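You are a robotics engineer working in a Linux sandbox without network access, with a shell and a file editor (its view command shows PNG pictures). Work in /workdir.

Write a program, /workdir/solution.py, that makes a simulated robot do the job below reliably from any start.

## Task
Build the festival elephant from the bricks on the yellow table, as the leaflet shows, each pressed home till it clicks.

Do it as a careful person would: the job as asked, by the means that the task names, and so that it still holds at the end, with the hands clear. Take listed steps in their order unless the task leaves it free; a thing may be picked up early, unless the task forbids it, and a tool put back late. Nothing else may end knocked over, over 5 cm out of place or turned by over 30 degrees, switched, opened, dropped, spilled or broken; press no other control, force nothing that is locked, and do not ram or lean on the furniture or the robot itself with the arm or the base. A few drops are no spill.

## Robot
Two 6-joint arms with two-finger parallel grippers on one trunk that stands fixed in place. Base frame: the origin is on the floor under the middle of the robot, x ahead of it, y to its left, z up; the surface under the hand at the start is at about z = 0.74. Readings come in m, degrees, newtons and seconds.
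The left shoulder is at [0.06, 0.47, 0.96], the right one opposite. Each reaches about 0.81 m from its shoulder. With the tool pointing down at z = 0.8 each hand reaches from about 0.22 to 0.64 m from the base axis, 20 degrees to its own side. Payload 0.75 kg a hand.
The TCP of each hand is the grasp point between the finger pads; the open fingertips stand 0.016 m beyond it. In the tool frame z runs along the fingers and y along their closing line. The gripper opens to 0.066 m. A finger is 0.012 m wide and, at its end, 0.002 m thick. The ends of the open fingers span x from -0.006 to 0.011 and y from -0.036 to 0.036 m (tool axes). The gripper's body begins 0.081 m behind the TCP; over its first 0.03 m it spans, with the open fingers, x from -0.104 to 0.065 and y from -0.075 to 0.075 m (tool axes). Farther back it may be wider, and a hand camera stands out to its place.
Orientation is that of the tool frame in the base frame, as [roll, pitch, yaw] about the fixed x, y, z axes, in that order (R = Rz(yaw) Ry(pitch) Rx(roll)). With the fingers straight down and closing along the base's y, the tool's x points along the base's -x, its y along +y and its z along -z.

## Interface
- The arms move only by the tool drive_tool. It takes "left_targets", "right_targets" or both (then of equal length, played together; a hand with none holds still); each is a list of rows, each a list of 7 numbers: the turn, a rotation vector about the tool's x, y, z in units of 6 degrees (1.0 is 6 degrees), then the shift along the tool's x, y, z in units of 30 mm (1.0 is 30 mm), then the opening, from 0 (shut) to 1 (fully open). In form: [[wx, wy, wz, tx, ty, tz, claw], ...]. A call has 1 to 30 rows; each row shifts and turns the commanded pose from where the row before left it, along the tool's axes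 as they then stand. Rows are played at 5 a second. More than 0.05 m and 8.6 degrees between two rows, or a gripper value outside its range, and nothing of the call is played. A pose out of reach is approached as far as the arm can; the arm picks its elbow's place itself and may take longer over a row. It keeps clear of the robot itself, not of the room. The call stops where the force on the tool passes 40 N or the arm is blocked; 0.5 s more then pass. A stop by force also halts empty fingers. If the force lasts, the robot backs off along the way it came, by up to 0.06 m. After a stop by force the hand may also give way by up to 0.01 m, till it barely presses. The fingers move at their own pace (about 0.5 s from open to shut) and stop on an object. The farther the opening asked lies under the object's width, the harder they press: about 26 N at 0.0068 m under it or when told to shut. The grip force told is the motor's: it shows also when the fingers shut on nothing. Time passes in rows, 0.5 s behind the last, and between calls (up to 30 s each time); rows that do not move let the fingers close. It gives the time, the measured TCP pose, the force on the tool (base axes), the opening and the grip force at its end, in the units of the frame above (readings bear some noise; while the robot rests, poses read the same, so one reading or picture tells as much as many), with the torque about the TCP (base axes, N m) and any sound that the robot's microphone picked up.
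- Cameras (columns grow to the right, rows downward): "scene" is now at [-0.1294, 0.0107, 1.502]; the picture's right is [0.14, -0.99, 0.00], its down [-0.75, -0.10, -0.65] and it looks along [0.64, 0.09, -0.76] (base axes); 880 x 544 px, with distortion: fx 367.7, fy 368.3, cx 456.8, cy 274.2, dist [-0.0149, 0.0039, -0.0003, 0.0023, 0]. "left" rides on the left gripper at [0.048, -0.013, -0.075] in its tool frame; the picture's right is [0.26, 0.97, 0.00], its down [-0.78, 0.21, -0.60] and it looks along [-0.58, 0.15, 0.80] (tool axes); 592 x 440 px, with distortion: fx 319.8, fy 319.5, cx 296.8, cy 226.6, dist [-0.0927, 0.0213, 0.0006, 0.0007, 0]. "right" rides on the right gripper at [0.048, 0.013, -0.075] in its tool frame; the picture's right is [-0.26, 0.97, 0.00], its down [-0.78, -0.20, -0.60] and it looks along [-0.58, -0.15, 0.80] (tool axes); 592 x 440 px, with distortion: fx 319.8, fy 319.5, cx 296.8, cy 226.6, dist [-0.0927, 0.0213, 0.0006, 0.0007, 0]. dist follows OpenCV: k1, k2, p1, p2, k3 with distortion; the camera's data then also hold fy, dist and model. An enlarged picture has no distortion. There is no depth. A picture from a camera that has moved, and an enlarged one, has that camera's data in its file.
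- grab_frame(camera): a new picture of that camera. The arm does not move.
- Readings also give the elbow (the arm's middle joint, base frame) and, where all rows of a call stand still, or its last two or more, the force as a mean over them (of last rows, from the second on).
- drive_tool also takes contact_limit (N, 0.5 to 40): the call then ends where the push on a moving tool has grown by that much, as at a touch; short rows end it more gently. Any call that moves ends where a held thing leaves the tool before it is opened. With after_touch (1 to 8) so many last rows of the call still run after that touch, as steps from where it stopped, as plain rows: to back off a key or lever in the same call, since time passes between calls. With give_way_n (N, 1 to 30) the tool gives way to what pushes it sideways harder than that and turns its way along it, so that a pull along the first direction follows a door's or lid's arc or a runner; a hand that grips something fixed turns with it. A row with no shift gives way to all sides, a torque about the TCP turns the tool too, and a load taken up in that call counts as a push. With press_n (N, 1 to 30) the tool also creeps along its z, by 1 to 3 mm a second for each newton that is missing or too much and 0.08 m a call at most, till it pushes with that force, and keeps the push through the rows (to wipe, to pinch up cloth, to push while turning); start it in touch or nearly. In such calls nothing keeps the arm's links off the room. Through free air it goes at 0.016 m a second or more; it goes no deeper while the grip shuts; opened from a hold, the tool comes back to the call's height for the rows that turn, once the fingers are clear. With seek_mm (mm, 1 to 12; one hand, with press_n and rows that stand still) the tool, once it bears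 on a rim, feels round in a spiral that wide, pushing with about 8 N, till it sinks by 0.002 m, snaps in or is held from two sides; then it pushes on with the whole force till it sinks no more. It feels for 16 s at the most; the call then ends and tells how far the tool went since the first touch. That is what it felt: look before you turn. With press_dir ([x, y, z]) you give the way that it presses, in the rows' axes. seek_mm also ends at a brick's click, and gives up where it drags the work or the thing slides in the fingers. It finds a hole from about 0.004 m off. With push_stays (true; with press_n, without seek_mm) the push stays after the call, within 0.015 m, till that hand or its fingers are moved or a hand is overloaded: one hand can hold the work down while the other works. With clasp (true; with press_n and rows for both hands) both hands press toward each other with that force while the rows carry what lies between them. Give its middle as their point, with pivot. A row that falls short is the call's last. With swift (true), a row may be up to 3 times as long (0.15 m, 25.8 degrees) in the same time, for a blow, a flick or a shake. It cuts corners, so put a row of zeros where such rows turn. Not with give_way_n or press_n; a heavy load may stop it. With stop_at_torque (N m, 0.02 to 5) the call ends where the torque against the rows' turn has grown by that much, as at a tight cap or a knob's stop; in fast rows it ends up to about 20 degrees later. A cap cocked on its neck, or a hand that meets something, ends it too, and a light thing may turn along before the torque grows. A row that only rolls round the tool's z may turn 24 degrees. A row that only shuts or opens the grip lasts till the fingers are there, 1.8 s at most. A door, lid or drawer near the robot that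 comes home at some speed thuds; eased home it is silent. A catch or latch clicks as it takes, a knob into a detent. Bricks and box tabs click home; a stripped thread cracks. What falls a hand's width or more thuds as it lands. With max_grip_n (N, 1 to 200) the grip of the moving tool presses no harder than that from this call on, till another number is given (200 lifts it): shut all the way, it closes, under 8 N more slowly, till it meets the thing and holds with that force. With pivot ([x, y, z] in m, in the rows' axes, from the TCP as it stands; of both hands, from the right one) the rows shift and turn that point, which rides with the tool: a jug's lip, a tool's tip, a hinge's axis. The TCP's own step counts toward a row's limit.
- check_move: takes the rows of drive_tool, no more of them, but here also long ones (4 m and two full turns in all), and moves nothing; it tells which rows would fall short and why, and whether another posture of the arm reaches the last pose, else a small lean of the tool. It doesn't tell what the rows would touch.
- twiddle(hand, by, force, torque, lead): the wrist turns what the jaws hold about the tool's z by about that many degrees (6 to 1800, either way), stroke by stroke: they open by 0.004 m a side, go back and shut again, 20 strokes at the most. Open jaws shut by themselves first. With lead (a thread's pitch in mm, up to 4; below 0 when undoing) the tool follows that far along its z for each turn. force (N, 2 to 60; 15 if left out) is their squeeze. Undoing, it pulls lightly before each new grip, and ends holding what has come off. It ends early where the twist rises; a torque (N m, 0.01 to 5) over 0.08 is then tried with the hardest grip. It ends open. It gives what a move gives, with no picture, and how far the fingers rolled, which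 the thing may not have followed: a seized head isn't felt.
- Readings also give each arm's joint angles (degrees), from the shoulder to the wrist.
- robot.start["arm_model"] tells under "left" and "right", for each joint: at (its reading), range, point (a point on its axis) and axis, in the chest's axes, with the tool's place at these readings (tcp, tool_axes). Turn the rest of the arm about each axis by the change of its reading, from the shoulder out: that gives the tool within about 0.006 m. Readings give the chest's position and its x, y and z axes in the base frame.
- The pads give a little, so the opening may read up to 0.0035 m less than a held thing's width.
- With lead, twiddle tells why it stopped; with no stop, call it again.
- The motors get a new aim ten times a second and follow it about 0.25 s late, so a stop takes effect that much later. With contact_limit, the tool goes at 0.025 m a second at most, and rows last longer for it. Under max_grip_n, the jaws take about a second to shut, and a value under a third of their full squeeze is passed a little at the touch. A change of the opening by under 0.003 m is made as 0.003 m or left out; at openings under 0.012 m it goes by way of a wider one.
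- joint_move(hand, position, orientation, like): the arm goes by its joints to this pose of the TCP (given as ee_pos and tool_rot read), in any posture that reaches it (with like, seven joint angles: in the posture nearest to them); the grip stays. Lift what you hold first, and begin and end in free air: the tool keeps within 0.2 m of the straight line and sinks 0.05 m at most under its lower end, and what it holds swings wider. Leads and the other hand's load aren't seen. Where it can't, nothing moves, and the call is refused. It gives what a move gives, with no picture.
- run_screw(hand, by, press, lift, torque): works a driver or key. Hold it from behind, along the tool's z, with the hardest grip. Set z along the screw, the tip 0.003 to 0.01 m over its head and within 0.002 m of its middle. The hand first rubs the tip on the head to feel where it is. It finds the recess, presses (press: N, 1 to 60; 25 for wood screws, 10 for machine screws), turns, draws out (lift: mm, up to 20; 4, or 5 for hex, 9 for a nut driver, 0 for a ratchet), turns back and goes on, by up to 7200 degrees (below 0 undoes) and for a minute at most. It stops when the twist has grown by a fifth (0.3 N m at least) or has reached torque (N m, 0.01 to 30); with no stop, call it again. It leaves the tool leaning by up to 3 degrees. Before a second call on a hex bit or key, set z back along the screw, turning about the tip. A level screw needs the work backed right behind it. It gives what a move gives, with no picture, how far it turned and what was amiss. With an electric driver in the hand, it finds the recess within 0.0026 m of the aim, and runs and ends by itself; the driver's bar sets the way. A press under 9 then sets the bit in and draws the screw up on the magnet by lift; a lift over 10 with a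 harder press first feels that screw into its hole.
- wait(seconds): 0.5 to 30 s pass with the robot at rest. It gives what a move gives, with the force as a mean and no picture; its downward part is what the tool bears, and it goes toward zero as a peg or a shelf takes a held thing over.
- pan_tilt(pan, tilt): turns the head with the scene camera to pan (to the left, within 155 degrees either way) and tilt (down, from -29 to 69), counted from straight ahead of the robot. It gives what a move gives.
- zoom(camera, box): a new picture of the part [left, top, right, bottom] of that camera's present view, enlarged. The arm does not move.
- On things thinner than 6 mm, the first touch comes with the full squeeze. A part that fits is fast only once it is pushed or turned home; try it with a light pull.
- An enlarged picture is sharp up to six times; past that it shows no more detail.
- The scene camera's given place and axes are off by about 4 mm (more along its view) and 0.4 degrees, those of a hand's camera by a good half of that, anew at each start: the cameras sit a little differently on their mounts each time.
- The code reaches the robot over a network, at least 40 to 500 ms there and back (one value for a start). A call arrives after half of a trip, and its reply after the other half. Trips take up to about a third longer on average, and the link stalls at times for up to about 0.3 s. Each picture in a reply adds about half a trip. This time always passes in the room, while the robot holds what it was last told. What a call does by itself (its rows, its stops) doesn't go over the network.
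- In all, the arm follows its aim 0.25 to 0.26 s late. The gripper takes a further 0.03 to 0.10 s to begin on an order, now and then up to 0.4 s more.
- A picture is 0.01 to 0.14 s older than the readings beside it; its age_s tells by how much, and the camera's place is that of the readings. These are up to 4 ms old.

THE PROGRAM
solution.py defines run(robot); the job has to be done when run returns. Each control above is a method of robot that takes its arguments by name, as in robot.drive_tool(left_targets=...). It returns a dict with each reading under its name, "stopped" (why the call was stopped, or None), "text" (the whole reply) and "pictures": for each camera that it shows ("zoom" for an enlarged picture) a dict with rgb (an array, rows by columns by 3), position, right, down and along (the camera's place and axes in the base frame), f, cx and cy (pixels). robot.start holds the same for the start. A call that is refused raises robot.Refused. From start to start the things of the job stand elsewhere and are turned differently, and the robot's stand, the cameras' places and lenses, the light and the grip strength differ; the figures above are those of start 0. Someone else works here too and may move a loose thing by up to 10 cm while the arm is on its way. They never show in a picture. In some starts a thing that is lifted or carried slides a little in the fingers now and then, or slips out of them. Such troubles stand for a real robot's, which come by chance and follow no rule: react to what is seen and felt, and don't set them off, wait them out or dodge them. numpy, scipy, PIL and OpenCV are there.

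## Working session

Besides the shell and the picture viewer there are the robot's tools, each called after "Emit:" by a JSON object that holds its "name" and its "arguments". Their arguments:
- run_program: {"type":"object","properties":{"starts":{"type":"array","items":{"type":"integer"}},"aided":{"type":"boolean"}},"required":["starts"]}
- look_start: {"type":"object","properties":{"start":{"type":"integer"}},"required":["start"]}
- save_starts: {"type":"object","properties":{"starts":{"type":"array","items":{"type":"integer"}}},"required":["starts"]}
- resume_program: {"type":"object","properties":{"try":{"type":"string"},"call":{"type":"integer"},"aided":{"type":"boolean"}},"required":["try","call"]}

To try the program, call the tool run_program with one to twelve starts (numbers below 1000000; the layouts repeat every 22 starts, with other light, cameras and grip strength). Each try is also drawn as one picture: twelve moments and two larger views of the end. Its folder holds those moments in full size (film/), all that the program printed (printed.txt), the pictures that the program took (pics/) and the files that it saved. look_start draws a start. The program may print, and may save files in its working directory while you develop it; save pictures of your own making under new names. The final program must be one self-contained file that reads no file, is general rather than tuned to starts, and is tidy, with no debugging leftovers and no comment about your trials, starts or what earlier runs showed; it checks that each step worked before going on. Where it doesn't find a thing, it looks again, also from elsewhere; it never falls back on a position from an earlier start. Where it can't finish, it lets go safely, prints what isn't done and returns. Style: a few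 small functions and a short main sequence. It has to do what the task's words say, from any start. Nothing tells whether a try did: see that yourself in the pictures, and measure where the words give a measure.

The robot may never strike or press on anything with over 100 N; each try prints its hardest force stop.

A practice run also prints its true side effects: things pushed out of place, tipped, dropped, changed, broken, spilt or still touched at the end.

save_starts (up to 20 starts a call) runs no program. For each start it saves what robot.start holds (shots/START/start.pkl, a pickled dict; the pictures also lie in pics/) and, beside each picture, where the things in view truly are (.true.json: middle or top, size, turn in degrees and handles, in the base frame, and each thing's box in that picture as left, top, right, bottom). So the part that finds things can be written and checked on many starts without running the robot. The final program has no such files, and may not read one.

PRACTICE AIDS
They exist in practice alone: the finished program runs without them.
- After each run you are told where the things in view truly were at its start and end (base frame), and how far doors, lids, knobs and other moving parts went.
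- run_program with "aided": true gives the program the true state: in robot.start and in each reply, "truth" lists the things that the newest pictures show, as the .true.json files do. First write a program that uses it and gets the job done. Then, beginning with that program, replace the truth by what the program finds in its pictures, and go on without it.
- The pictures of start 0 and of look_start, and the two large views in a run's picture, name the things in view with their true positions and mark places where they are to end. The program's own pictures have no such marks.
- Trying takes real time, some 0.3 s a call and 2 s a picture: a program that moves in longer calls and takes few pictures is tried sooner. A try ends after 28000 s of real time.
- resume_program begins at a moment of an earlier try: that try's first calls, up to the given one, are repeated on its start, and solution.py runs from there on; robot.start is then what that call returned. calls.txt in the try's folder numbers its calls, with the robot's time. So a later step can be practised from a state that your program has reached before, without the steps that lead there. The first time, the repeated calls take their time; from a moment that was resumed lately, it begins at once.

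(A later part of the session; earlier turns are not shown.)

```bash
cd /workdir && cat dev/head.py dev/see.py
```

```text
"""Builds the festival elephant from the loose bricks on the table."""
from collections import Counter, namedtuple
from contextlib import suppress
from copy import copy
from itertools import product

import cv2
import numpy as np
from numpy.linalg import inv, norm
from scipy.spatial import ConvexHull
from scipy.spatial.transform import Rotation as Rot

TABLE = 0.74
PITCH, HIGH, PLATE_H, LIP, GAP = 0.016, 0.0192, 0.0064, 0.0068, 0.0002
STUD, R_OUT, R_IN, R_TUBE, WALL = 0.0043, 0.00465, 0.0029, 0.0066, 0.0031


class Setback(Exception):
    """A step has not worked; the table has to be looked over again."""


# ---------------------------------------------------------------- poses

def frame(p=(0, 0, 0), R=np.eye(3)):
    T = np.eye(4)
    T[:3, :3], T[:3, 3] = R, p
    return T


def turn(x, y, z):
    return frame(R=Rot.from_rotvec([x, y, z], degrees=True).as_matrix())


def flat(x, y, z, yaw=0.0):
    return frame((x, y, z)) @ turn(0, 0, yaw)


def raised(T, dz):
    return frame((0, 0, dz)) @ T


def carry(T, P):
    return P @ T[:3, :3].T + T[:3, 3]


def twist(T):
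    return np.r_[Rot.from_matrix(T[:3, :3]).as_rotvec(), T[:3, 3]]


def untwist(v):
    return frame(v[3:], Rot.from_rotvec(v[:3]).as_matrix())


def gap(A, B):
    """The turn and the shift from A to B, along the base's axes."""
    return np.r_[Rot.from_matrix(B[:3, :3] @ A[:3, :3].T).as_rotvec(), (B - A)[:3, 3]]


def apart(A, B):
    v = twist(inv(A) @ B)
    return norm(v[3:]), np.degrees(norm(v[:3]))


def bearing(v):
    return np.degrees(np.arctan2(v[1], v[0]))


def wrap(angle):
    return (angle + 180) % 360 - 180


def hull(points):
    return np.unique(ConvexHull(points).equations.round(6), axis=0)


def box(xs, ys, zs):
    return np.array([(x, y, z) for x in xs for y in ys for z in zs])


def hidden(eye, P, solids, margin=0.0):
    """Which of the points lie behind one of the convex solids."""
    out = np.zeros(P.shape[:-1], bool)
    for H in solids:
        start = H[:, :3] @ eye + H[:, 3] - margin
        rate = (P - eye) @ H[:, :3].T
        t = -start / np.where(abs(rate) < 1e-12, 1e-12, rate)
        out |= np.where(rate < 0, t, 0).max(-1) < np.minimum(np.where(rate >= 0, t, 1).min(-1), 1)
    return out


# ---------------------------------------------------------------- bricks and leaflet

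def circle(c, r, n):
    a = (np.arange(n) + 0.5) * 2 * np.pi / n
    d = np.c_[np.cos(a), np.sin(a), 0 * a]
    return np.c_[c + r * d, -d[:, 1], d[:, 0], 0 * a]


def segment(a, b):
    n = max(2, int(norm(b - a) / 0.0016))
    t = np.linspace(0, 1, n + 2)[1:-1, None]
    return np.c_[a + t * (b - a), np.tile((b - a) / norm(b - a), (n, 1))]


def polygon(P):
    return np.vstack(list(map(segment, P, np.roll(P, 1, 0))))


class Part:
    """A brick: its studs, its corners and points with tangents along its edges. The origin is under its middle."""

    def __init__(self, name, nx, ny, form='box', high=HIGH):
        self.name, self.colour, self.form, self.top = name, name.split()[0], form, high + STUD
        self.upright, self.rest = self, np.eye(4)
        a, b = self.half = np.array([nx, ny]) * PITCH / 2 - GAP
        self.period = 360 if form == 'slope' else 90 if nx == ny else 180
        self.studs = np.array([[(i - (nx - 1) / 2) * PITCH, (j - (ny - 1) / 2) * PITCH, high + STUD]
                               for i in range(1 if form == 'slope' else nx) for j in range(ny)])
        if form == 'round':
            self.lines = np.vstack([circle((0, 0, z), a, 56) for z in (0, high)])
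            self.corners, hollow = self.lines[::4, :3], [circle((0, 0, 0), a - 0.0023, 48)]
        else:
            side = [(-a, 0), (a, 0)] + ([(a, LIP), (0, high)] if form == 'slope' else [(a, high)]) + [(-a, high)]
            u, v = (np.array([[x, y, z] for x, z in side]) for y in (-b, b))
            self.lines, self.corners = np.vstack([polygon(u), polygon(v), *map(segment, u, v)]), np.vstack([u, v])
            hollow = [circle(((i - nx / 2) * PITCH, 0, 0), R_TUBE, 24) for i in range(1, nx)]
            hollow.append(polygon(box((WALL - a, a - WALL), (WALL - b, b - WALL), (0,))[[0, 1, 3, 2]]))
        self.rings = np.vstack([circle(s, r, 12) for s in self.studs for r in (R_IN, R_OUT)] + hollow * (high == HIGH))
        points = np.vstack([self.corners] + [s + box((-0.004, 0.004), (-0.004, 0.004), (0,)) for s in self.studs])
        self.envelope = points[ConvexHull(points).vertices]
        self.model = Model([(self, np.eye(4))])

    def tumbles(self):
        """The ways in which the brick may come to lie when it falls."""
        rests = [turn(0, -90, 0), turn(180, 0, 0)] + [turn(90, 0, 0)] * (self.period > 90)
        if self.form == 'slope':
            rests[1] = turn(0, 0, 180) @ turn(0, 139, 0)
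            rests.append(turn(-90, 0, 0))
        if self.form == 'round':
            rests += [rests[0] @ turn(0, 0, roll) for roll in range(10, 90, 10)]
        return [Tumbled(self, R) for R in rests]


class Tumbled:
    """A brick that lies on another face. The origin is again under its middle; rest is its own frame in that one."""

    def __init__(self, part, R):
        P = carry(R, part.model.points)
        self.upright, self.rest = part, frame((*-(P.min(0) + P.max(0))[:2] / 2, -P[:, 2].min())) @ R
        self.name, self.colour, self.form, self.period = 'tumbled ' + part.name, part.colour, 'tumbled', 360
        self.half, self.top = np.ptp(P, axis=0)[:2] / 2, np.ptp(P[:, 2])
        self.envelope, self.model = carry(self.rest, part.envelope), Model([(part, self.rest)])


class Model:
    """Parts that are joined, as the cameras see them."""

    def __init__(self, placed):
        self.placed, self.main = placed, placed[0][0]
        edges = [np.c_[carry(T, E[:, :3]), E[:, 3:] @ T[:3, :3].T] for p, T in placed for E in (p.lines, p.rings)]
        self.ring = np.concatenate([np.full(len(E), i % 2 == 1) for i, E in enumerate(edges)])
        self.owner = np.concatenate([np.full(len(E), i // 2) for i, E in enumerate(edges)])
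        self.points, self.tangents = np.hsplit(np.vstack(edges), 2)
        self.solids = [hull(carry(T, p.corners)) for p, T in placed]
        self.studs = np.vstack([carry(T, p.studs) for p, T in placed])
        self.upright = placed[0][1][2, 2] > 0.99

    def seen(self, eye):
        """Which points are hidden neither by a body nor by a stud."""
        ok = ~hidden(eye, self.points, self.solids, -0.0002)
        P, eye, studs = (carry(inv(self.placed[0][1]), X) for X in (self.points, eye, self.studs))
        for z in np.unique(studs[:, 2].round(5)):
            S = studs[abs(studs[:, 2] - z) < 1e-4, :2]
            for level in (z - 0.0003, z - STUD / 2):
                i = np.flatnonzero(ok & ((P[:, 2] < level) != (eye[2] < level)))
                Q = P[i, :2] + (eye - P[i])[:, :2] * ((level - P[i, 2]) / (eye[2] - P[i, 2]))[:, None]
                ok[i] = (((Q[:, None] - S) ** 2).sum(-1) > (R_OUT + 0.0003) ** 2).all(1)
        return ok

    def bulk(self, T):
        return [carry(T @ S, p.envelope) for p, S in self.placed]


def slot(column, level, yaw=0):
    return flat((column - 4.5) * PITCH, 0, PLATE_H + level * HIGH, yaw)


PLATE = Part('green plate', 10, 6, high=PLATE_H)
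LEG, SLOPE = Part('grey 2x2', 2, 2), Part('grey slope', 2, 2, 'slope')
Step = namedtuple('Step', 'part slot away')  # away: the free side along the plate, where a neighbour abuts
LEAFLET = [Step(LEG, slot(1.5, 0), 0),
           Step(LEG, slot(5.5, 0), 0),
           Step(Part('grey 2x6', 6, 2), slot(3.5, 1), 0),
           Step(SLOPE, slot(8.5, 0), 0),
           Step(Part('grey 1x2', 1, 2), slot(8, 1), 0),
           Step(Part('red 2x4', 4, 2), slot(2.5, 2), 0),
           Step(Part('grey 2x4', 4, 2), slot(6.5, 2), 1),
           Step(Part('pink 2x4', 4, 2), slot(5.5, 3, 90), 0),
           Step(SLOPE, slot(7.5, 3), 1),
           Step(Part('blue 2x2', 2, 2), slot(2.5, 3), 0),
           Step(Part('orange round', 2, 2, 'round'), slot(2.5, 4), 0)]
STAGES = [Model([(PLATE, np.eye(4))] + [s[:2] for s in LEAFLET[:n]]) for n in range(len(LEAFLET) + 1)]


# ---------------------------------------------------------------- fitting models to pictures

TINTS = {'table': (0.08, -0.45), 'grey': (0.0, 0.0), 'pink': (0.45, 0.2), 'red': (1.15, -0.05),
         'orange': (0.65, -0.9), 'blue': (-0.55, 0.6), 'green': (-0.8, -0.5)}
TINT = {name: i for i, name in enumerate(TINTS)}
# How far a fit may stray from its guess: three turns (radians) and three shifts (m).
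ON_TABLE = np.array([0.01, 0.01, 1, 0.1, 0.1, 0.003])
LOOSE = np.array([0.07, 0.07, 1, 0.1, 0.1, 0.01])
ASLANT = np.array([0.3, 0.3, 1, 0.1, 0.1, 0.02])
NEAR = np.array([0.05, 0.05, 0.05, 0.004, 0.004, 0.004])
FIRM = np.array([0.002, 0.002, 1, 0.1, 0.1, 0.0005])  # a tumbled brick may show just one plain face
Fit = namedtuple('Fit', 'quality pose')


def best(fits):
    return max(fits, key=lambda fit: fit.quality)


def camera(pic):
    return frame(pic['position'], Rot.from_matrix(np.c_[pic['right'], pic['down'], pic['along']]).as_matrix())


def chroma(log):
    return log[..., [0, 2]] - log[..., 1:2]


def tints(log):
    return ((chroma(log)[..., None, :] - np.array(list(TINTS.values()), np.float32)) ** 2).sum(-1).argmin(-1)


class View:
    """A picture with its camera, white-balanced on the table. Blockers are solids that hide parts of it."""

    def __init__(self, pic, blockers=(), correction=np.eye(4)):
        self.rgb, self.blockers = pic['rgb'], list(blockers)
        self.f, self.c = np.array([pic['f'], pic.get('fy', pic['f'])]), np.array([pic['cx'], pic['cy']])
        self.dist = np.array(pic.get('dist', np.zeros(5)), float)
        self.eye, self.inverse = (correction @ camera(pic))[:3, 3], inv(correction @ camera(pic))
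        self.log = cv2.GaussianBlur(np.log(self.rgb.astype(np.float32) + 25), (0, 0), 0.8)
        few = self.log[::8, ::8]
        table = few[tints(few) == TINT['table']]
        if len(table) > 200:
            self.log[..., [0, 2]] -= np.median(chroma(table), 0) - TINTS['table']

    def project(self, P):
        Q = carry(self.inverse, P)
        z = np.maximum(Q[..., 2], 1e-3)
        x, y = np.clip(Q[..., 0] / z, -2, 2), np.clip(Q[..., 1] / z, -2, 2)
        k1, k2, p1, p2, _ = self.dist
        r = x * x + y * y
        k = 1 + k1 * r + k2 * r * r
        return np.stack([x * k + 2 * p1 * x * y + p2 * (r + 2 * x * x),
                         y * k + p1 * (r + 2 * y * y) + 2 * p2 * x * y], -1) * self.f + self.c

    def inside(self, uv, margin=3):
        return ((uv > margin) & (uv < np.array(self.rgb.shape[1::-1]) - 1 - margin)).all(-1)

    def shows(self, P, margin=3):
        return self.inside(self.project(P), margin) & ~hidden(self.eye, P, self.blockers)

    def sample(self, uv):
        uv = uv.astype(np.float32)
        return cv2.remap(self.log, uv[..., 0], uv[..., 1], cv2.INTER_LINEAR, borderMode=cv2.BORDER_REPLICATE)


def visible(view, model, T):
    return np.flatnonzero(model.seen(carry(inv(T), view.eye)) & view.shows(carry(T, model.points)))


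def outline(view, model, T, i):
    P = carry(T, model.points[i])
    uv = view.project(P)
    t = view.project(P + model.tangents[i] @ T[:3, :3].T * 1e-4) - uv
    t /= norm(t, axis=1, keepdims=True) + 1e-12
    return P, uv, t, np.c_[-t[:, 1], t[:, 0]]


def support(view, uv, t, n):
    """From -1 to 1: whether the picture has an edge along t at these points."""
    across, along = (((view.sample(uv + d) - view.sample(uv - d)) ** 2).sum(-1) for d in (n, t))
    return (across - along) / (across + along + 0.004)


def quality(view, model, T, only=None):
    """From 0 to 1: how well the picture bears out the visible edges and stud rims (of one part only, if given)."""
    i = visible(view, model, T)
    i = i if only is None else i[model.owner[i] == only]
    if len(i) < 12:
        return 0.0
    _, uv, t, n = outline(view, model, T, i)
    s = support(view, uv[None], t, n)[0]
    return np.mean([s[k].sum() / (k.sum() + 5) for k in (model.ring[i], ~model.ring[i])])


def solve(view, T, P, n, off, weight, prior, sigma):
    """One robust Gauss-Newton step: the model's points P are to move by off pixels along n."""
    uv = view.project(carry(T, P))
    J = np.stack([((view.project(carry(T @ untwist(d), P)) - uv) * n).sum(1) / 1e-5 for d in np.eye(6) * 1e-5], 1)
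    pull = -twist(inv(prior) @ T) / sigma ** 2
    w = weight
    for _ in range(4):
        step = np.linalg.solve(J.T * w @ J + np.diag(sigma ** -2.0), J.T * w @ off + pull)
        r = abs(off - J @ step)
        w = weight / (1 + (r / max(0.35, 1.5 * np.median(r))) ** 2) ** 2
    return T @ untwist(step)


def refine(view, model, T, prior, sigma, reaches=(0.002, 0.0015, 0.001, 0.0007, 0.0007)):
    """Pull the model's edges onto the picture's."""
    ticks = np.linspace(-1, 1, 17)
    for k, reach in enumerate(reaches):
        if k % 2 == 0:
            i = visible(view, model, T)
        if len(i) < 12:
            break
        P, uv, _, n = outline(view, model, T, i)
        span = np.maximum(np.where(model.ring[i], 0.0007, reach) * view.f[0] / norm(P - view.eye, axis=1), 1.2)
        at = uv[:, None] + (ticks * span[:, None])[..., None] * n[:, None]
        g = norm(view.sample(at + 0.7 * n[:, None]) - view.sample(at - 0.7 * n[:, None]), axis=-1)
        peak = (g[:, 1:-1] >= g[:, :-2]) & (g[:, 1:-1] > g[:, 2:])
        j = (np.minimum(g[:, 1:-1], 0.3) * peak * (1 - 0.5 * ticks[1:-1] ** 2)).argmax(1) + 1
        r = np.arange(len(i))
        a, b, c = g[r, j - 1], g[r, j], g[r, j + 1]
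        off = (ticks[j] + np.clip(0.5 * (a - c) / (a - 2 * b + c - 1e-9), -1, 1) / 8) * span
        T = solve(view, T, model.points[i], n, off, 0.5 * peak[r, j - 1] * b * b / (b * b + 0.06 ** 2), prior, sigma)
    return Fit(quality(view, model, T), T)


def plane_grid(half, res):
    ticks = np.arange(-round(half / res), round(half / res) + 1) * res
    return np.stack(np.meshgrid(ticks, ticks, [0.0]), -1)[:, :, 0]


def stud_map(view, G, colour, res):
    """How much each point of the grid G looks like the top of a stud of this colour; zero off the peaks."""
    uv = view.project(G)
    log = view.sample(uv)
    grey = cv2.GaussianBlur(log.mean(2), (0, 0), 0.6)
    gx, gy = cv2.Sobel(grey, cv2.CV_32F, 1, 0) / 8, cv2.Sobel(grey, cv2.CV_32F, 0, 1) / 8
    scale = (view.inside(uv) / (np.hypot(gx, gy) + 0.015)).astype(np.float32)
    K = plane_grid(0.006, res)
    r = norm(K, axis=-1) + 1e-9
    inner, outer = (np.exp(-((r - x) / 0.0005) ** 2) for x in (R_IN, R_OUT))
    w = (0.65 * inner / inner.sum() - 0.35 * outer / outer.sum()) / r
    S = cv2.filter2D(gx * scale, -1, w * K[..., 0]) + cv2.filter2D(gy * scale, -1, w * K[..., 1])
    S = np.maximum(S, -0.7 * S)
    S *= (S == cv2.dilate(S, np.ones((15, 15)))) & (S > 0.42)
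    allowed = [TINT[colour], TINT['grey']] + [TINT['table']] * (colour == 'grey')
    S[S > 0] *= np.isin(tints(cv2.blur(log, (15, 15))[S > 0]), allowed)
    return S


def stud_matches(S, shown, part, span, yaws, res):
    """Shifts and turns that lay the part's studs on peaks of S and none beside them, the best first."""
    wide = (0.0015 + 0.015 * norm(part.half)) / res
    D = cv2.GaussianBlur(S, (0, 0), wide)[::2, ::2] * 2 * np.pi * wide ** 2
    studs = part.studs[:, :2]
    beside = np.vstack([studs + d for d in PITCH * np.array([(1, 0), (-1, 0), (0, 1), (0, -1)])])
    beside = np.unique(beside[norm(beside[:, None] - studs, axis=2).min(1) > 0.001].round(4), axis=0)
    n, c, found = int(span / res / 2), len(D) // 2, []
    for yaw in yaws:
        total = 0
        for image, points in (((D - 0.15) * shown, studs), (-D, beside)):
            for dx, dy in np.rint(points @ turn(0, 0, yaw)[:2, :2].T / res / 2).astype(int):
                total = total + image[c + dy - n:c + dy + n + 1, c + dx - n:c + dx + n + 1]
        peaks = (total == cv2.dilate(total, np.ones((9, 9)))) & (total > max(0.3, 0.6 * total.max()))
        found += [(total[a, b], (b - n) * 2 * res, (a - n) * 2 * res, yaw) for a, b in np.argwhere(peaks)]
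    used = []
    for _, x, y, yaw in sorted(found, reverse=True):
        if not any(np.hypot(x - a, y - b) < 0.007 and abs(wrap(yaw - c)) < 30 for a, b, c in used):
            used.append((x, y, yaw))
            yield x, y, yaw


def search(view, model, guess, span, yaws, sigma, tries=4, res=0.0005):
    """The best fit near the guess: match the studs over shifts and turns, then refine on the edges."""
    if not model.upright:
        fits = [track(view, model, guess @ turn(0, 0, yaw), min(span, 0.02), sigma, 1, 0.001) for yaw in yaws[::2]]
        return max(fits, key=lambda fit: fit.quality - 0.02 * (apart(guess, fit.pose)[1] > 3))
    part = model.main
    G = carry(guess @ flat(0, 0, part.studs[0, 2]), plane_grid(span + norm(part.half) + PITCH, res))
    S = stud_map(view, G, part.colour, res)
    peaks, fits = view.project(G[S > 0]), [Fit(0.0, guess)]
    for _, (x, y, yaw) in zip(range(tries), stud_matches(S, view.shows(G[::2, ::2], 10), part, span, yaws, res)):
        T, prior = guess @ flat(x, y, 0, yaw), guess @ turn(0, 0, yaw)
        for gate in (0.004, 0.003, 0.002):
            uv = view.project(carry(T, part.studs))
            d = norm(uv[:, None] - peaks, axis=2)
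            k = np.flatnonzero(d.min(1) < gate * view.f[0] / norm(T[:3, 3] - view.eye))
            if len(k):
                T = solve(view, T, np.repeat(part.studs[k], 2, 0), np.tile(np.eye(2), (len(k), 1)),
                          (peaks[d.argmin(1)] - uv)[k].ravel(), np.ones(2 * len(k)), prior, sigma)
        fits.append(refine(view, model, T, prior, sigma))
    return best(fits)


def track(view, model, guess, reach, sigma, tries=2, res=0.0006):
    """The best fit near a close guess: shift all its visible edges over the picture, then refine."""
    i = visible(view, model, guess)
    fits = [Fit(quality(view, model, guess), guess), refine(view, model, guess, guess, sigma)]
    if len(i) > 12:
        P, _, t, n = outline(view, model, guess, i[::len(i) // 300 + 1])
        shifts = plane_grid(reach, res)
        score = support(view, view.project(P + shifts.reshape(-1, 1, 3) @ guess[:3, :3].T), t, n).mean(1)
        score = cv2.GaussianBlur(score.reshape(shifts.shape[:2]), (0, 0), 1)
        peaks = score == cv2.dilate(score, np.ones((5, 5)))
        for shift in shifts[peaks][np.argsort(-score[peaks])][:tries]:
            fits.append(refine(view, model, guess @ frame(shift), guess, sigma))
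    return best(fits)


def locate(view, model, guess, reach):
    """The best fit within reach of the guess, where a near one counts for more. While it is poor, slants are tried."""
    if not model.upright:
        return track(view, model, search(view, model, guess, reach, range(-12, 13, 2), FIRM).pose, 0.003, FIRM)
    fits = []
    for slant in ((0, 0), (1.5, 0), (-1.5, 0), (0, 1.5), (0, -1.5), (6, 0), (-6, 0), (0, 6), (0, -6)):
        fits.append(track(view, model, guess @ turn(*slant, 0), 0.008, LOOSE))
        if norm(slant) != 1.5:
            fits.append(search(view, model, guess @ turn(*slant, 0), reach, range(-12, 13, 2), LOOSE, 4))
        top = max(fits, key=lambda fit: fit.quality - 0.06 * (norm((fit.pose - guess)[:2, 3]) > 0.009))
        if top.quality > 0.74:
            break
    return track(view, model, top.pose, 0.003, LOOSE)
```

```bash
cd /workdir && cat dev/act.py
```

```text
# ---------------------------------------------------------------- handling

HOVER = 0.0068  # of a brick's underside over its seat, just clear of the studs
SEATED = 0.0037  # below this height the studs have entered it


def sight(table, arm, model, guess, reach):
    """The pose of a thing near the guess, as the hand's camera sees it."""
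    view = arm.look()
    view.blockers += [] if model is table.stage else table.walls(table.plate)
    fit = locate(view, model, guess, reach)
    if fit.quality < 0.62: dump('sight', view, guess, model.main.name)  #DBG
    log('sight', model.main.name, round(fit.quality, 2), tw(gapT(guess, fit.pose)))  #DBG
    if fit.quality < (0.55 if model.upright else 0.35):
        raise Setback(f'the {model.main.name} is not where it was seen')
    return fit.pose


def view_from(table, arm, model, pose, T):
    """Bring the empty hand down from above to about the pose T, and find the thing that the survey saw at this pose."""
    T, safe = arm.chain.within(T @ turn(0, max(0, -15 - tilt_of(T)), 0), 0.565), table.summit(0.06)
    arm.command(arm.chain.joints(raised(T, max(0.0, safe - T[2, 3]))))
    if T[2, 3] < safe - 0.003:
        arm.glide(T)
    return arm.calibrate(sight(table, arm, model, pose, 0.035), pose, table.doubt)


class Load:
    """A brick that is picked up, and how it sits in the fingers."""

    def __init__(self, table, brick, grasp):
        self.table, self.arm, self.part, self.grasp = table, grasp.arm, brick.part, grasp
        arm, hold, model = grasp.arm, grasp.hold, brick.part.model
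        B = view_from(table, arm, model, brick.pose, backed(brick.pose @ hold, 0.07))
        arm.opening = grasp.width + SPARE
        arm.glide(backed(B @ hold, 0.032))
        B = arm.calibrate(sight(table, arm, model, B, 0.02), brick.pose, table.doubt)
        for k in range(5):
            off = twist(inv(B @ hold) @ arm.pose)[3:]
            log('off', tw(inv(B @ hold) @ arm.pose))  #DBG
            if (abs(off + (0, 0, 0.0002)) < (0.0025, 0.0025, 0.0018)).all():
                break
            if k:
                arm.approach(B @ hold, -0.006 * (B @ hold)[:3, 2], 0.6)
            else:
                if abs(off[1]) > 0.004:
                    arm.move(backed(B @ hold, 0.028))
                arm.move(backed(B @ hold, 0.0012))
            B = sight(table, arm, model, B, 0.02)
        arm.grip(0)
        if abs(arm.width - grasp.width + 0.001) > 0.004:
            raise Setback(f'the fingers missed the {self.part.name}')
        self.held, self.origin = inv(arm.pose) @ B, brick.pose
        log('gripped', arm.width, tw(gapT(brick.pose, B)))  #DBG

    def find(self, view):
        """Measure the brick in the fingers, where it may have slid."""
        if not self.holds():
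            raise Setback(f'the {self.part.name} slipped out')
        guess, model = self.arm.pose @ self.held, self.part.model
        fit = track(view, model, guess, 0.004, NEAR)
        if fit.quality < 0.66:
            tips = self.arm.pose @ flat(0, 0, 0.012)
            slid = [tips @ turn(0, a, 0) @ flat(0, 0, z) @ inv(tips) @ guess for a in range(-24, 25, 8) for z in (0, 0.004)]
            fit = best([fit] + [track(view, model, T, 0.01, 2 * NEAR, 1, 0.001) for T in slid])
        self.q = fit.quality  #DBG
        if fit.quality < 0.5:
            dump('held', view, guess, self.part.name)  #DBG
            raise Setback(f'the {self.part.name} cannot be made out in the fingers')
        self.held = inv(self.arm.pose) @ fit.pose
        view.blockers.append(hull(carry(fit.pose, self.part.envelope * 1.06)))

    def holds(self):
        return self.arm.opening == 0 and self.arm.width > self.grasp.width - 0.006

    def carry_over(self, B):
        """Bring the brick to this pose, as low as what lies on the way allows."""
        T = B @ inv(self.held)
        track = np.array([self.arm.chain.forward(q)[:2, 3] for q in self.arm.path(self.arm.q, self.arm.chain.joints(T))])
        passes = norm(track - self.table.plate[:2, 3], axis=1).min() < 0.2
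        hang = max(P[2, 3] - carry(P @ self.held, self.part.envelope)[:, 2].min() for P in (T, self.arm.pose))
        self.arm.cross(T, (self.table.summit(0.02) if passes else TABLE + 0.044) + hang)

    def lay(self, place):
        arm = self.arm
        self.carry_over(raised(place, 0.025))
        if self.part.model.upright:
            self.find(arm.look())
        T = place @ inv(self.held)
        arm.move(raised(T, 0.006))
        arm.move(raised(T, -0.003))
        log('laid', tw(inv(T) @ arm.pose), arm.force)  #DBG
        self.release()

    def release(self):
        """Open just a little at first, so that the fingertips can't jam between studs beside the brick."""
        self.arm.grip(self.grasp.width + 0.002)
        self.arm.move(backed(self.arm.pose, 0.008))
        self.arm.opening = self.grasp.width + SPARE
        self.arm.glide(backed(self.arm.pose, 0.035))
        self.arm.grip(OPEN)


class Fitting:
    """Sets a held brick on its seat and presses it in."""

    def __init__(self, load, step, seat):
        self.load, self.arm, self.seat, self.aside = load, load.arm, seat, step.away * 0.007
        self.stage, self.plate, self.quality, self.clicks = load.table.stage, load.table.plate, 1.0, load.arm.clicks
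        self.may_be_fast = apart(load.origin, self.plate @ seat)[0] < 0.008

    def tool(self, lift, aside=0.0, shift=(0, 0)):
        return self.plate @ flat(aside + shift[0], shift[1], lift) @ self.seat @ inv(self.load.held)

    def look(self, *guesses):
        """Measure the brick and the plate in one picture; returns the offsets."""
        view = self.arm.look()
        self.load.find(view)
        fit = best(track(view, self.stage, T, 0.005, LOOSE) for T in (self.plate, *guesses))
        if fit.quality < self.quality - 0.04:
            fit = best([fit, locate(view, self.stage, self.plate, 0.025)])
        shift, angle = apart(fit.pose @ self.seat, self.plate @ self.seat)
        if fit.quality < 0.56 or (shift > 0.009 or angle > 3) and not guesses:
            log('plate', round(fit.quality, 2), tw(gapT(self.plate, fit.pose)))  #DBG
            dump('plate', view, self.plate, self.load.table.built)  #DBG
            raise Setback('the plate is not where it was seen')
        log('first', tw(gapT(self.plate @ self.seat, fit.pose @ self.seat))) if self.quality == 1 else 0  #DBG
        self.quality, self.plate = fit
        log('  q %.2f %.2f' % (self.load.q, fit.quality), tw(inv(self.plate @ self.seat) @ self.arm.pose @ self.load.held), 'H', tw(self.load.grasp.hold @ self.load.held), 'F', self.arm.force)  #DBG
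        return self.offsets()

    def offsets(self):
        """How far the brick's studs are from their places, along the plate's axes."""
        studs = self.load.part.studs * (1, 1, 0)
        return carry(inv(self.plate) @ self.arm.pose @ self.load.held, studs) - carry(self.seat, studs)

    def height(self):
        return self.offsets()[:, 2].mean()

    def line_up(self, shift):
        """Hover right over the studs; tells whether that was reached."""
        for k in range(6):
            back = self.plate[:3, 0] * self.aside + (0, 0, 0.008)
            self.arm.approach(self.tool(HOVER, 0, shift), back, 0.9 if k == 0 else 0.6)
            off = self.look()
            miss = norm(off[:, :2] - shift, axis=1).max()
            if miss < 0.0005 + 0.00008 * k and off[:, 2].min() > 0.0048 and self.height() < 0.0085:
                return True
        return False

    def on_studs(self, force):
        """Whether the pushed brick stands on the studs. A picture would swallow a click, so it has to be at rest first."""
        if self.height() > 0.003:
            self.arm.listen()
        if self.height() <= 0.003 or self.clicked():
            return False
        miss = norm(self.look()[:, :2], axis=1).max()
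        return self.height() > SEATED and (force > 10 or miss > 0.0008)

    def press(self):
        """Lower the brick and push; tells whether it went on its seat. If not, it is lifted off again."""
        self.arm.move(raised(self.arm.pose, min(0, 0.002 - self.height())))
        log('lowered')  #DBG
        with suppress(Setback):
            if any(map(self.on_studs, self.arm.push(self.arm.pose[2, 3] - self.height() - 0.0015))):
                self.arm.move(raised(self.arm.pose, 0.01))
                return False
        return True

    def clicked(self):
        return self.arm.clicks > self.clicks

    def pull(self):
        """A click may go unheard, so try with a light pull: a brick that is fast takes the plate along."""
        down, self.may_be_fast = self.arm.pose, True
        try:
            self.arm.move(raised(down, 0.007))
            self.look(self.arm.pose @ inv(down) @ self.plate)
            self.may_be_fast = self.height() < 0.002
            log('PULL', self.may_be_fast, (self.arm.pose - down)[2, 3])  #DBG
        finally:
            if self.may_be_fast:
                self.arm.move(down)
        return self.may_be_fast

    def run(self):
        """Tells whether the brick is fast. If not, it sits on its seat, but the grip could not press it home."""
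        if self.may_be_fast:
            self.may_be_fast = self.look()[:, 2].mean() <= SEATED
        if not self.may_be_fast:
            self.load.carry_over(raised(self.plate @ self.seat, 0.05))
            self.look()
            self.arm.move(self.tool(0.017, self.aside))
            self.look()
        pulled = False
        for k in range(10):
            if apart(self.load.grasp.hold @ self.load.held, np.eye(4))[1] > 12 or self.load.held[2, 3] > 0.031:
                raise Setback(f'the {self.load.part.name} has slid too far in the fingers')
            shift = 0.0005 * (k > 1) * np.array([np.cos(2.4 * k), np.sin(2.4 * k)])
            if (self.height() <= SEATED or self.line_up(shift)) and self.press():
                if self.clicked() or pulled:
                    return self.clicked()
                if self.pull():
                    return True
                pulled = True
        raise Setback(f'the {self.load.part.name} does not go on its studs')


def thumb(arm, part, B):
    """Press with the fingertips on the studs of a brick that sits on its seat; tells whether it clicked."""
    clicks, (x, _, z) = arm.clicks, part.studs.mean(0)
    log('THUMB', part.name)  #DBG
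    arm.grip(0.014)
    for dx in (0, 0.016, -0.016) if part.half[0] > 0.02 else (0, 0):
        if arm.clicks == clicks:
            T = frame(carry(B, np.array([x + dx, 0, z + 0.018])), arm.pose[:3, :3])
            arm.glide(raised(T, 0.015))
            arm.move(T)
            with suppress(Setback):
                list(arm.push())
            arm.move(raised(T, 0.02))
    arm.grip(OPEN)
    return arm.clicks > clicks


def put_on(table, step, brick, grasp, seat):
    load = Load(table, brick, grasp)
    fitting = Fitting(load, step, seat)
    try:
        fast = fitting.run()
    except Setback:
        fast = fitting.clicked()
        if not fast:
            if fitting.may_be_fast:
                load.release()
            elif load.holds():
                load.lay(load.origin)
            raise
    load.release()
    if not fast and not thumb(load.arm, step.part, fitting.plate @ seat):
        raise Setback(f'the {step.part.name} does not click')


def check_plate(table, arm):
    """Look along the plate with the empty hand, to see that it is still in its place."""
    options = [frame((*table.plate[:2, 3], max(table.summit(0.06), 0.84))) @ turn(0, 0, bearing(table.plate[:, 0]) + yaw)
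               @ DOWN @ flat(0.05, 0, 0) for yaw in (0, 180)]
    if apart(view_from(table, arm, table.stage, table.plate, arm.chain.easiest(options)), table.plate)[0] > 0.008:
        raise Setback('the plate has moved')


def draw(table, model, pose, tug):
    """Set the fingertips on a thing, or round it, and draw it along the table."""
    arm, hold = tug.arm, tug.hold
    pose = view_from(table, arm, model, pose, raised(backed(pose @ hold, 0.06), 0.025))
    T, arm.opening = pose @ hold, tug.opening
    arm.glide(raised(T, 0.035))
    arm.move(raised(T, 0.008))
    arm.move(T)
    log('set', tw(gapT(T, arm.pose)), arm.force)  #DBG
    arm.look() if EXTRA else 0  #DBG
    if tug.shut:
        arm.grip(0)
        log('shut', arm.width)  #DBG
        arm.look() if EXTRA else 0  #DBG
    arm.glide(*[frame(tug.shift * t) @ T for t in np.linspace(0, 1, int(norm(tug.shift) / 0.03) + 2)[1:]])
    log('slid', tw(gapT(frame(tug.shift) @ T, arm.pose)), arm.force)  #DBG
    arm.look() if EXTRA else 0  #DBG
    arm.grip(tug.opening)
    arm.glide(raised(arm.pose, 0.05))
    arm.grip(OPEN)


# ---------------------------------------------------------------- the job

def relay(table, brick, arms, builder, merit, avoid=False):
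    """Lay the brick on a place of merit; tells whether a way was found."""
    way = relay_way(table, brick, arms, builder, merit, avoid)
    if way:
        log('RELAY', brick.part.name, brick.pose[:2, 3], 'roll %d' % apart(way[0].roll, np.eye(4))[1], way[0].arm.hand, 't%d' % round(tilt_of(way[0].hold)), way[1][:2, 3])  #DBG
        Load(table, brick, way[0]).lay(way[1])
    return bool(way)


def loosen(table, brick, arms, builder, avoid=False, depth=2):
    """Draw a brick that can't be lifted to a better place, or clear the way for that; tells whether a way was found."""
    way = not grasps(table, brick, arms, TILTS, SHIFTS) and tug_way(table, brick, arms)
    if not way:
        return False
    tug, lane = way
    if blocking := table.bricks_on(lane, brick):
        if depth and clear_away(table, blocking, arms, builder, lane | avoid, depth - 1):
            return True
        if not table.doubt:  # else the neighbours are nudged aside
            return False
    log('TUG', brick.part.name, brick.pose[:2, 3], tug.arm.hand, 't%d' % round(tilt_of(tug.hold)), 'yaw %d' % bearing(tug.hold[:, 0]), tug.shut, tug.shift[:2])  #DBG
    draw(table, brick.part.model, brick.pose, tug)
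    return True


def clear_away(table, bricks, arms, builder, lane, depth=2):
    """One move that gets one of these bricks out of the lane; tells whether a way was found."""
    bricks = sorted(bricks, key=lambda b: min(span(arm, b.pose[:3, 3]) for arm in arms))

    def merit(P):
        return 0.3 * (abs(span(builder, P) - 0.39) > 0.14)

    return (any(relay(table, b, arms, builder, merit, grown(lane, 0.015)) for b in bricks)
            or any(loosen(table, b, arms, builder, lane, depth) for b in bricks))


def bring_plate(table, arms):
    """One move that gets the plate to a place that is handy for one arm."""
    for arm, shift, lane in plate_ways(table, arms)[:30]:
        hold, blocking = plate_touch(table, arm, shift), table.bricks_on(lane)
        if hold is not None and not blocking:
            log('PLATE', arm.hand, table.plate[:2, 3], 't%d' % round(tilt_of(hold)), shift[:2])  #DBG
            return draw(table, table.stage, table.plate, Tug(arm, hold, OPEN, False, shift))
        if hold is not None and clear_away(table, blocking, arms, arm, lane):
            return
    raise Setback('the plate cannot be brought within reach')


def bring_brick(table, arms, wanted, builder):
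    """One move that gets one of these bricks nearer to being taken by the builder."""
    wanted = sorted(wanted, key=lambda b: span(builder, b.pose[:3, 3]))
    shared = np.maximum(*(span(arm, GRID) for arm in arms)) < 0.62

    def merit(P):
        return np.where(abs(span(builder, P) - 0.41) < 0.135, 0, np.inf)

    if not (any(relay(table, b, arms, builder, merit) for b in wanted)
            or any(loosen(table, b, arms, builder) for b in wanted)
            or clear_away(table, table.bricks_on(shared, wanted[0]), arms, builder, shared)):
        raise Setback(f'no way is found to take the {wanted[0].part.name}')


def look_over(robot, arms, built, doubt):
    """Survey the table from the head, with the arms out of the way."""
    for arm in arms:
        arm.park()
    table = Survey(overview(robot), built, doubt)
    log('SURVEY', built, 'plate q %.2f' % table.fit.quality, table.plate[:2, 3], len(table.bricks), [(b.part.name, b.part.rest[:3, 2].round(), tw(b.pose)) for b in table.bricks if b.part.form == 'tumbled' or b.pose[2, 3] != TABLE], 'unknown', [GRID[u].mean(0)[:2] for u in table.unknown])  #DBG
    return table


def lookouts(table, arms):
    """Arms and poses that show the top of the work, what the head can't make out, and what is behind platform and work."""
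    spots, (x, y) = [GRID[blob].mean(0) for blob in table.unknown], table.plate[:2, 3]
    arm, lean = arms[int(y < 0)], RANDOM.uniform(-22, 22, 2) * (table.doubt > 1)
    eye = raised(table.plate, max(table.summit(0) - TABLE, 0.07)) @ turn(*lean, 0) @ flat(0, 0, 0.15)
    yield arm, arm.chain.easiest([eye @ turn(0, 0, yaw) @ DOWN @ turn(0, 13, 0) @ frame(-arm.mount[:3, 3]) for yaw in (90, -90)])
    views = [(*P[:2], bearing(P - arms[int(P[1] < 0)].chain.shoulder)) for P in spots]
    views += [(0.22, side * out, side * 165) for out in (0.06, 0.33) for side in (1, -1)]
    views += [(x + 0.06, y - 0.03 * np.sign(y), 100 * np.sign(y))]
    views += [(0.28, side * out, side * 95) for out in (0.02, 0.25) for side in (1, -1)]
    for x, y, yaw in views:
        arm, whim = arms[int(y < 0)], RANDOM.uniform(-1, 1, 3) * min(table.doubt, 2)
        T = flat(x + 0.01 * whim[0], y + 0.02 * whim[1], 0.95, yaw - 15 * abs(whim[2]) * np.sign(y)) @ DOWN
        if arm.chain.stretch(T) < 0.76:
            yield arm, arm.chain.within(T, 0.57)


def look_for(table, arms, part):
    """The bricks to deal with next: fallen ones, else those of this part. Where the head shows none, the hands search."""
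    for arm, T in lookouts(table, arms):
        if part not in table.missing() or not table.doubt and any(b.part is part for b in table.bricks):
            break
        for each in arms:
            each.park()
        arm.command(arm.chain.joints(T))
        table.add(Survey(arm.look(), table.built, head=table).bricks)
        log('SWEEP', arm.hand, T[:2, 3], [(b.part.name, b.pose[:3, 3]) for b in table.bricks if b.part.upright is part])  #DBG
        arm.park()
    fallen = [b for b in table.bricks if b.part.form == 'tumbled' or table.over_plate(b.pose[:3, 3]) or b.pose[2, 2] < 0.99]
    if found := fallen or [b for b in table.bricks if b.part is part]:
        return found
    raise Setback(f'the {part.name} is not to be seen')


def advance(table, arms):
    """Do the next thing that is needed; tells whether that put a brick on."""
    step = LEAFLET[table.built]
    seat = (table.plate @ step.slot)[:3, 3]
    builder, other = sorted(arms, key=lambda arm: span(arm, seat))
    suits = handy(table.plate[:3, 3], builder, other, 0.04)
    if not (suits or table.built and 0.28 < span(builder, seat) < 0.55 and seat[0] > 0.27):
        bring_plate(table, arms)
        return False
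    wanted = look_for(table, arms, step.part)
    if way := direct_way(table, step, wanted, builder):
        check_plate(table, builder)
        log('PUT', table.built, step.part.name, way[1].arm.hand, way[0].pose[:2, 3])  #DBG
        put_on(table, step, *way)
    else:
        bring_brick(table, arms, wanted, builder)
    return bool(way)


def recover(arms):
    """Let go and lift the hands off the table."""
    for arm in arms:
        with suppress(Setback, arm.robot.Refused):
            if arm.pose[2, 3] < 0.95:
                arm.grip(arm.width + 0.008)
                arm.glide(raised(arm.pose, 0.06))
                arm.grip(OPEN)


def build(robot, arms):
    """Work on till all bricks are on or nothing helps any more; returns how many are on."""
    built = setbacks = moves = 0
    while built < len(LEAFLET) and setbacks < 14 and moves < 30:
        try:
            if advance(look_over(robot, arms, built, setbacks), arms):
                built, setbacks, moves = built + 1, 0, 0
            moves += 1
        except Exception as why:
            print(f'Looking again: {why}')
            log('!!', why, '' if isinstance(why, (Setback, robot.Refused)) else __import__('traceback').format_exc())  #DBG
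            setbacks += 1
            recover(arms)
    return built


def report(robot, arms, built):
    """Take the hands away, compare the work with the leaflet and print what isn't done."""
    faults = [f'the {step.part.name} is not on' for step in LEAFLET[built:]]
    try:
        table = look_over(robot, arms, built, 0)
        log('FINAL', [round(float(quality(table.view, table.stage, table.fit.pose, k)), 2) for k in range(built + 1)])  #DBG
        if table.fit.quality < 0.6:
            faults.append('the model does not look as the leaflet shows')
    except (Setback, robot.Refused) as why:
        faults.append(f'the last check, as {why}')
    print('Not done: ' + '; '.join(faults) if faults else 'The elephant is built.')


def run(robot):
    robot = Spy(robot)  #DBG
    arms = [Arm(robot, hand) for hand in ('left', 'right')]
    robot.pan_tilt(pan=0, tilt=52)
    report(robot, arms, build(robot, arms))
```

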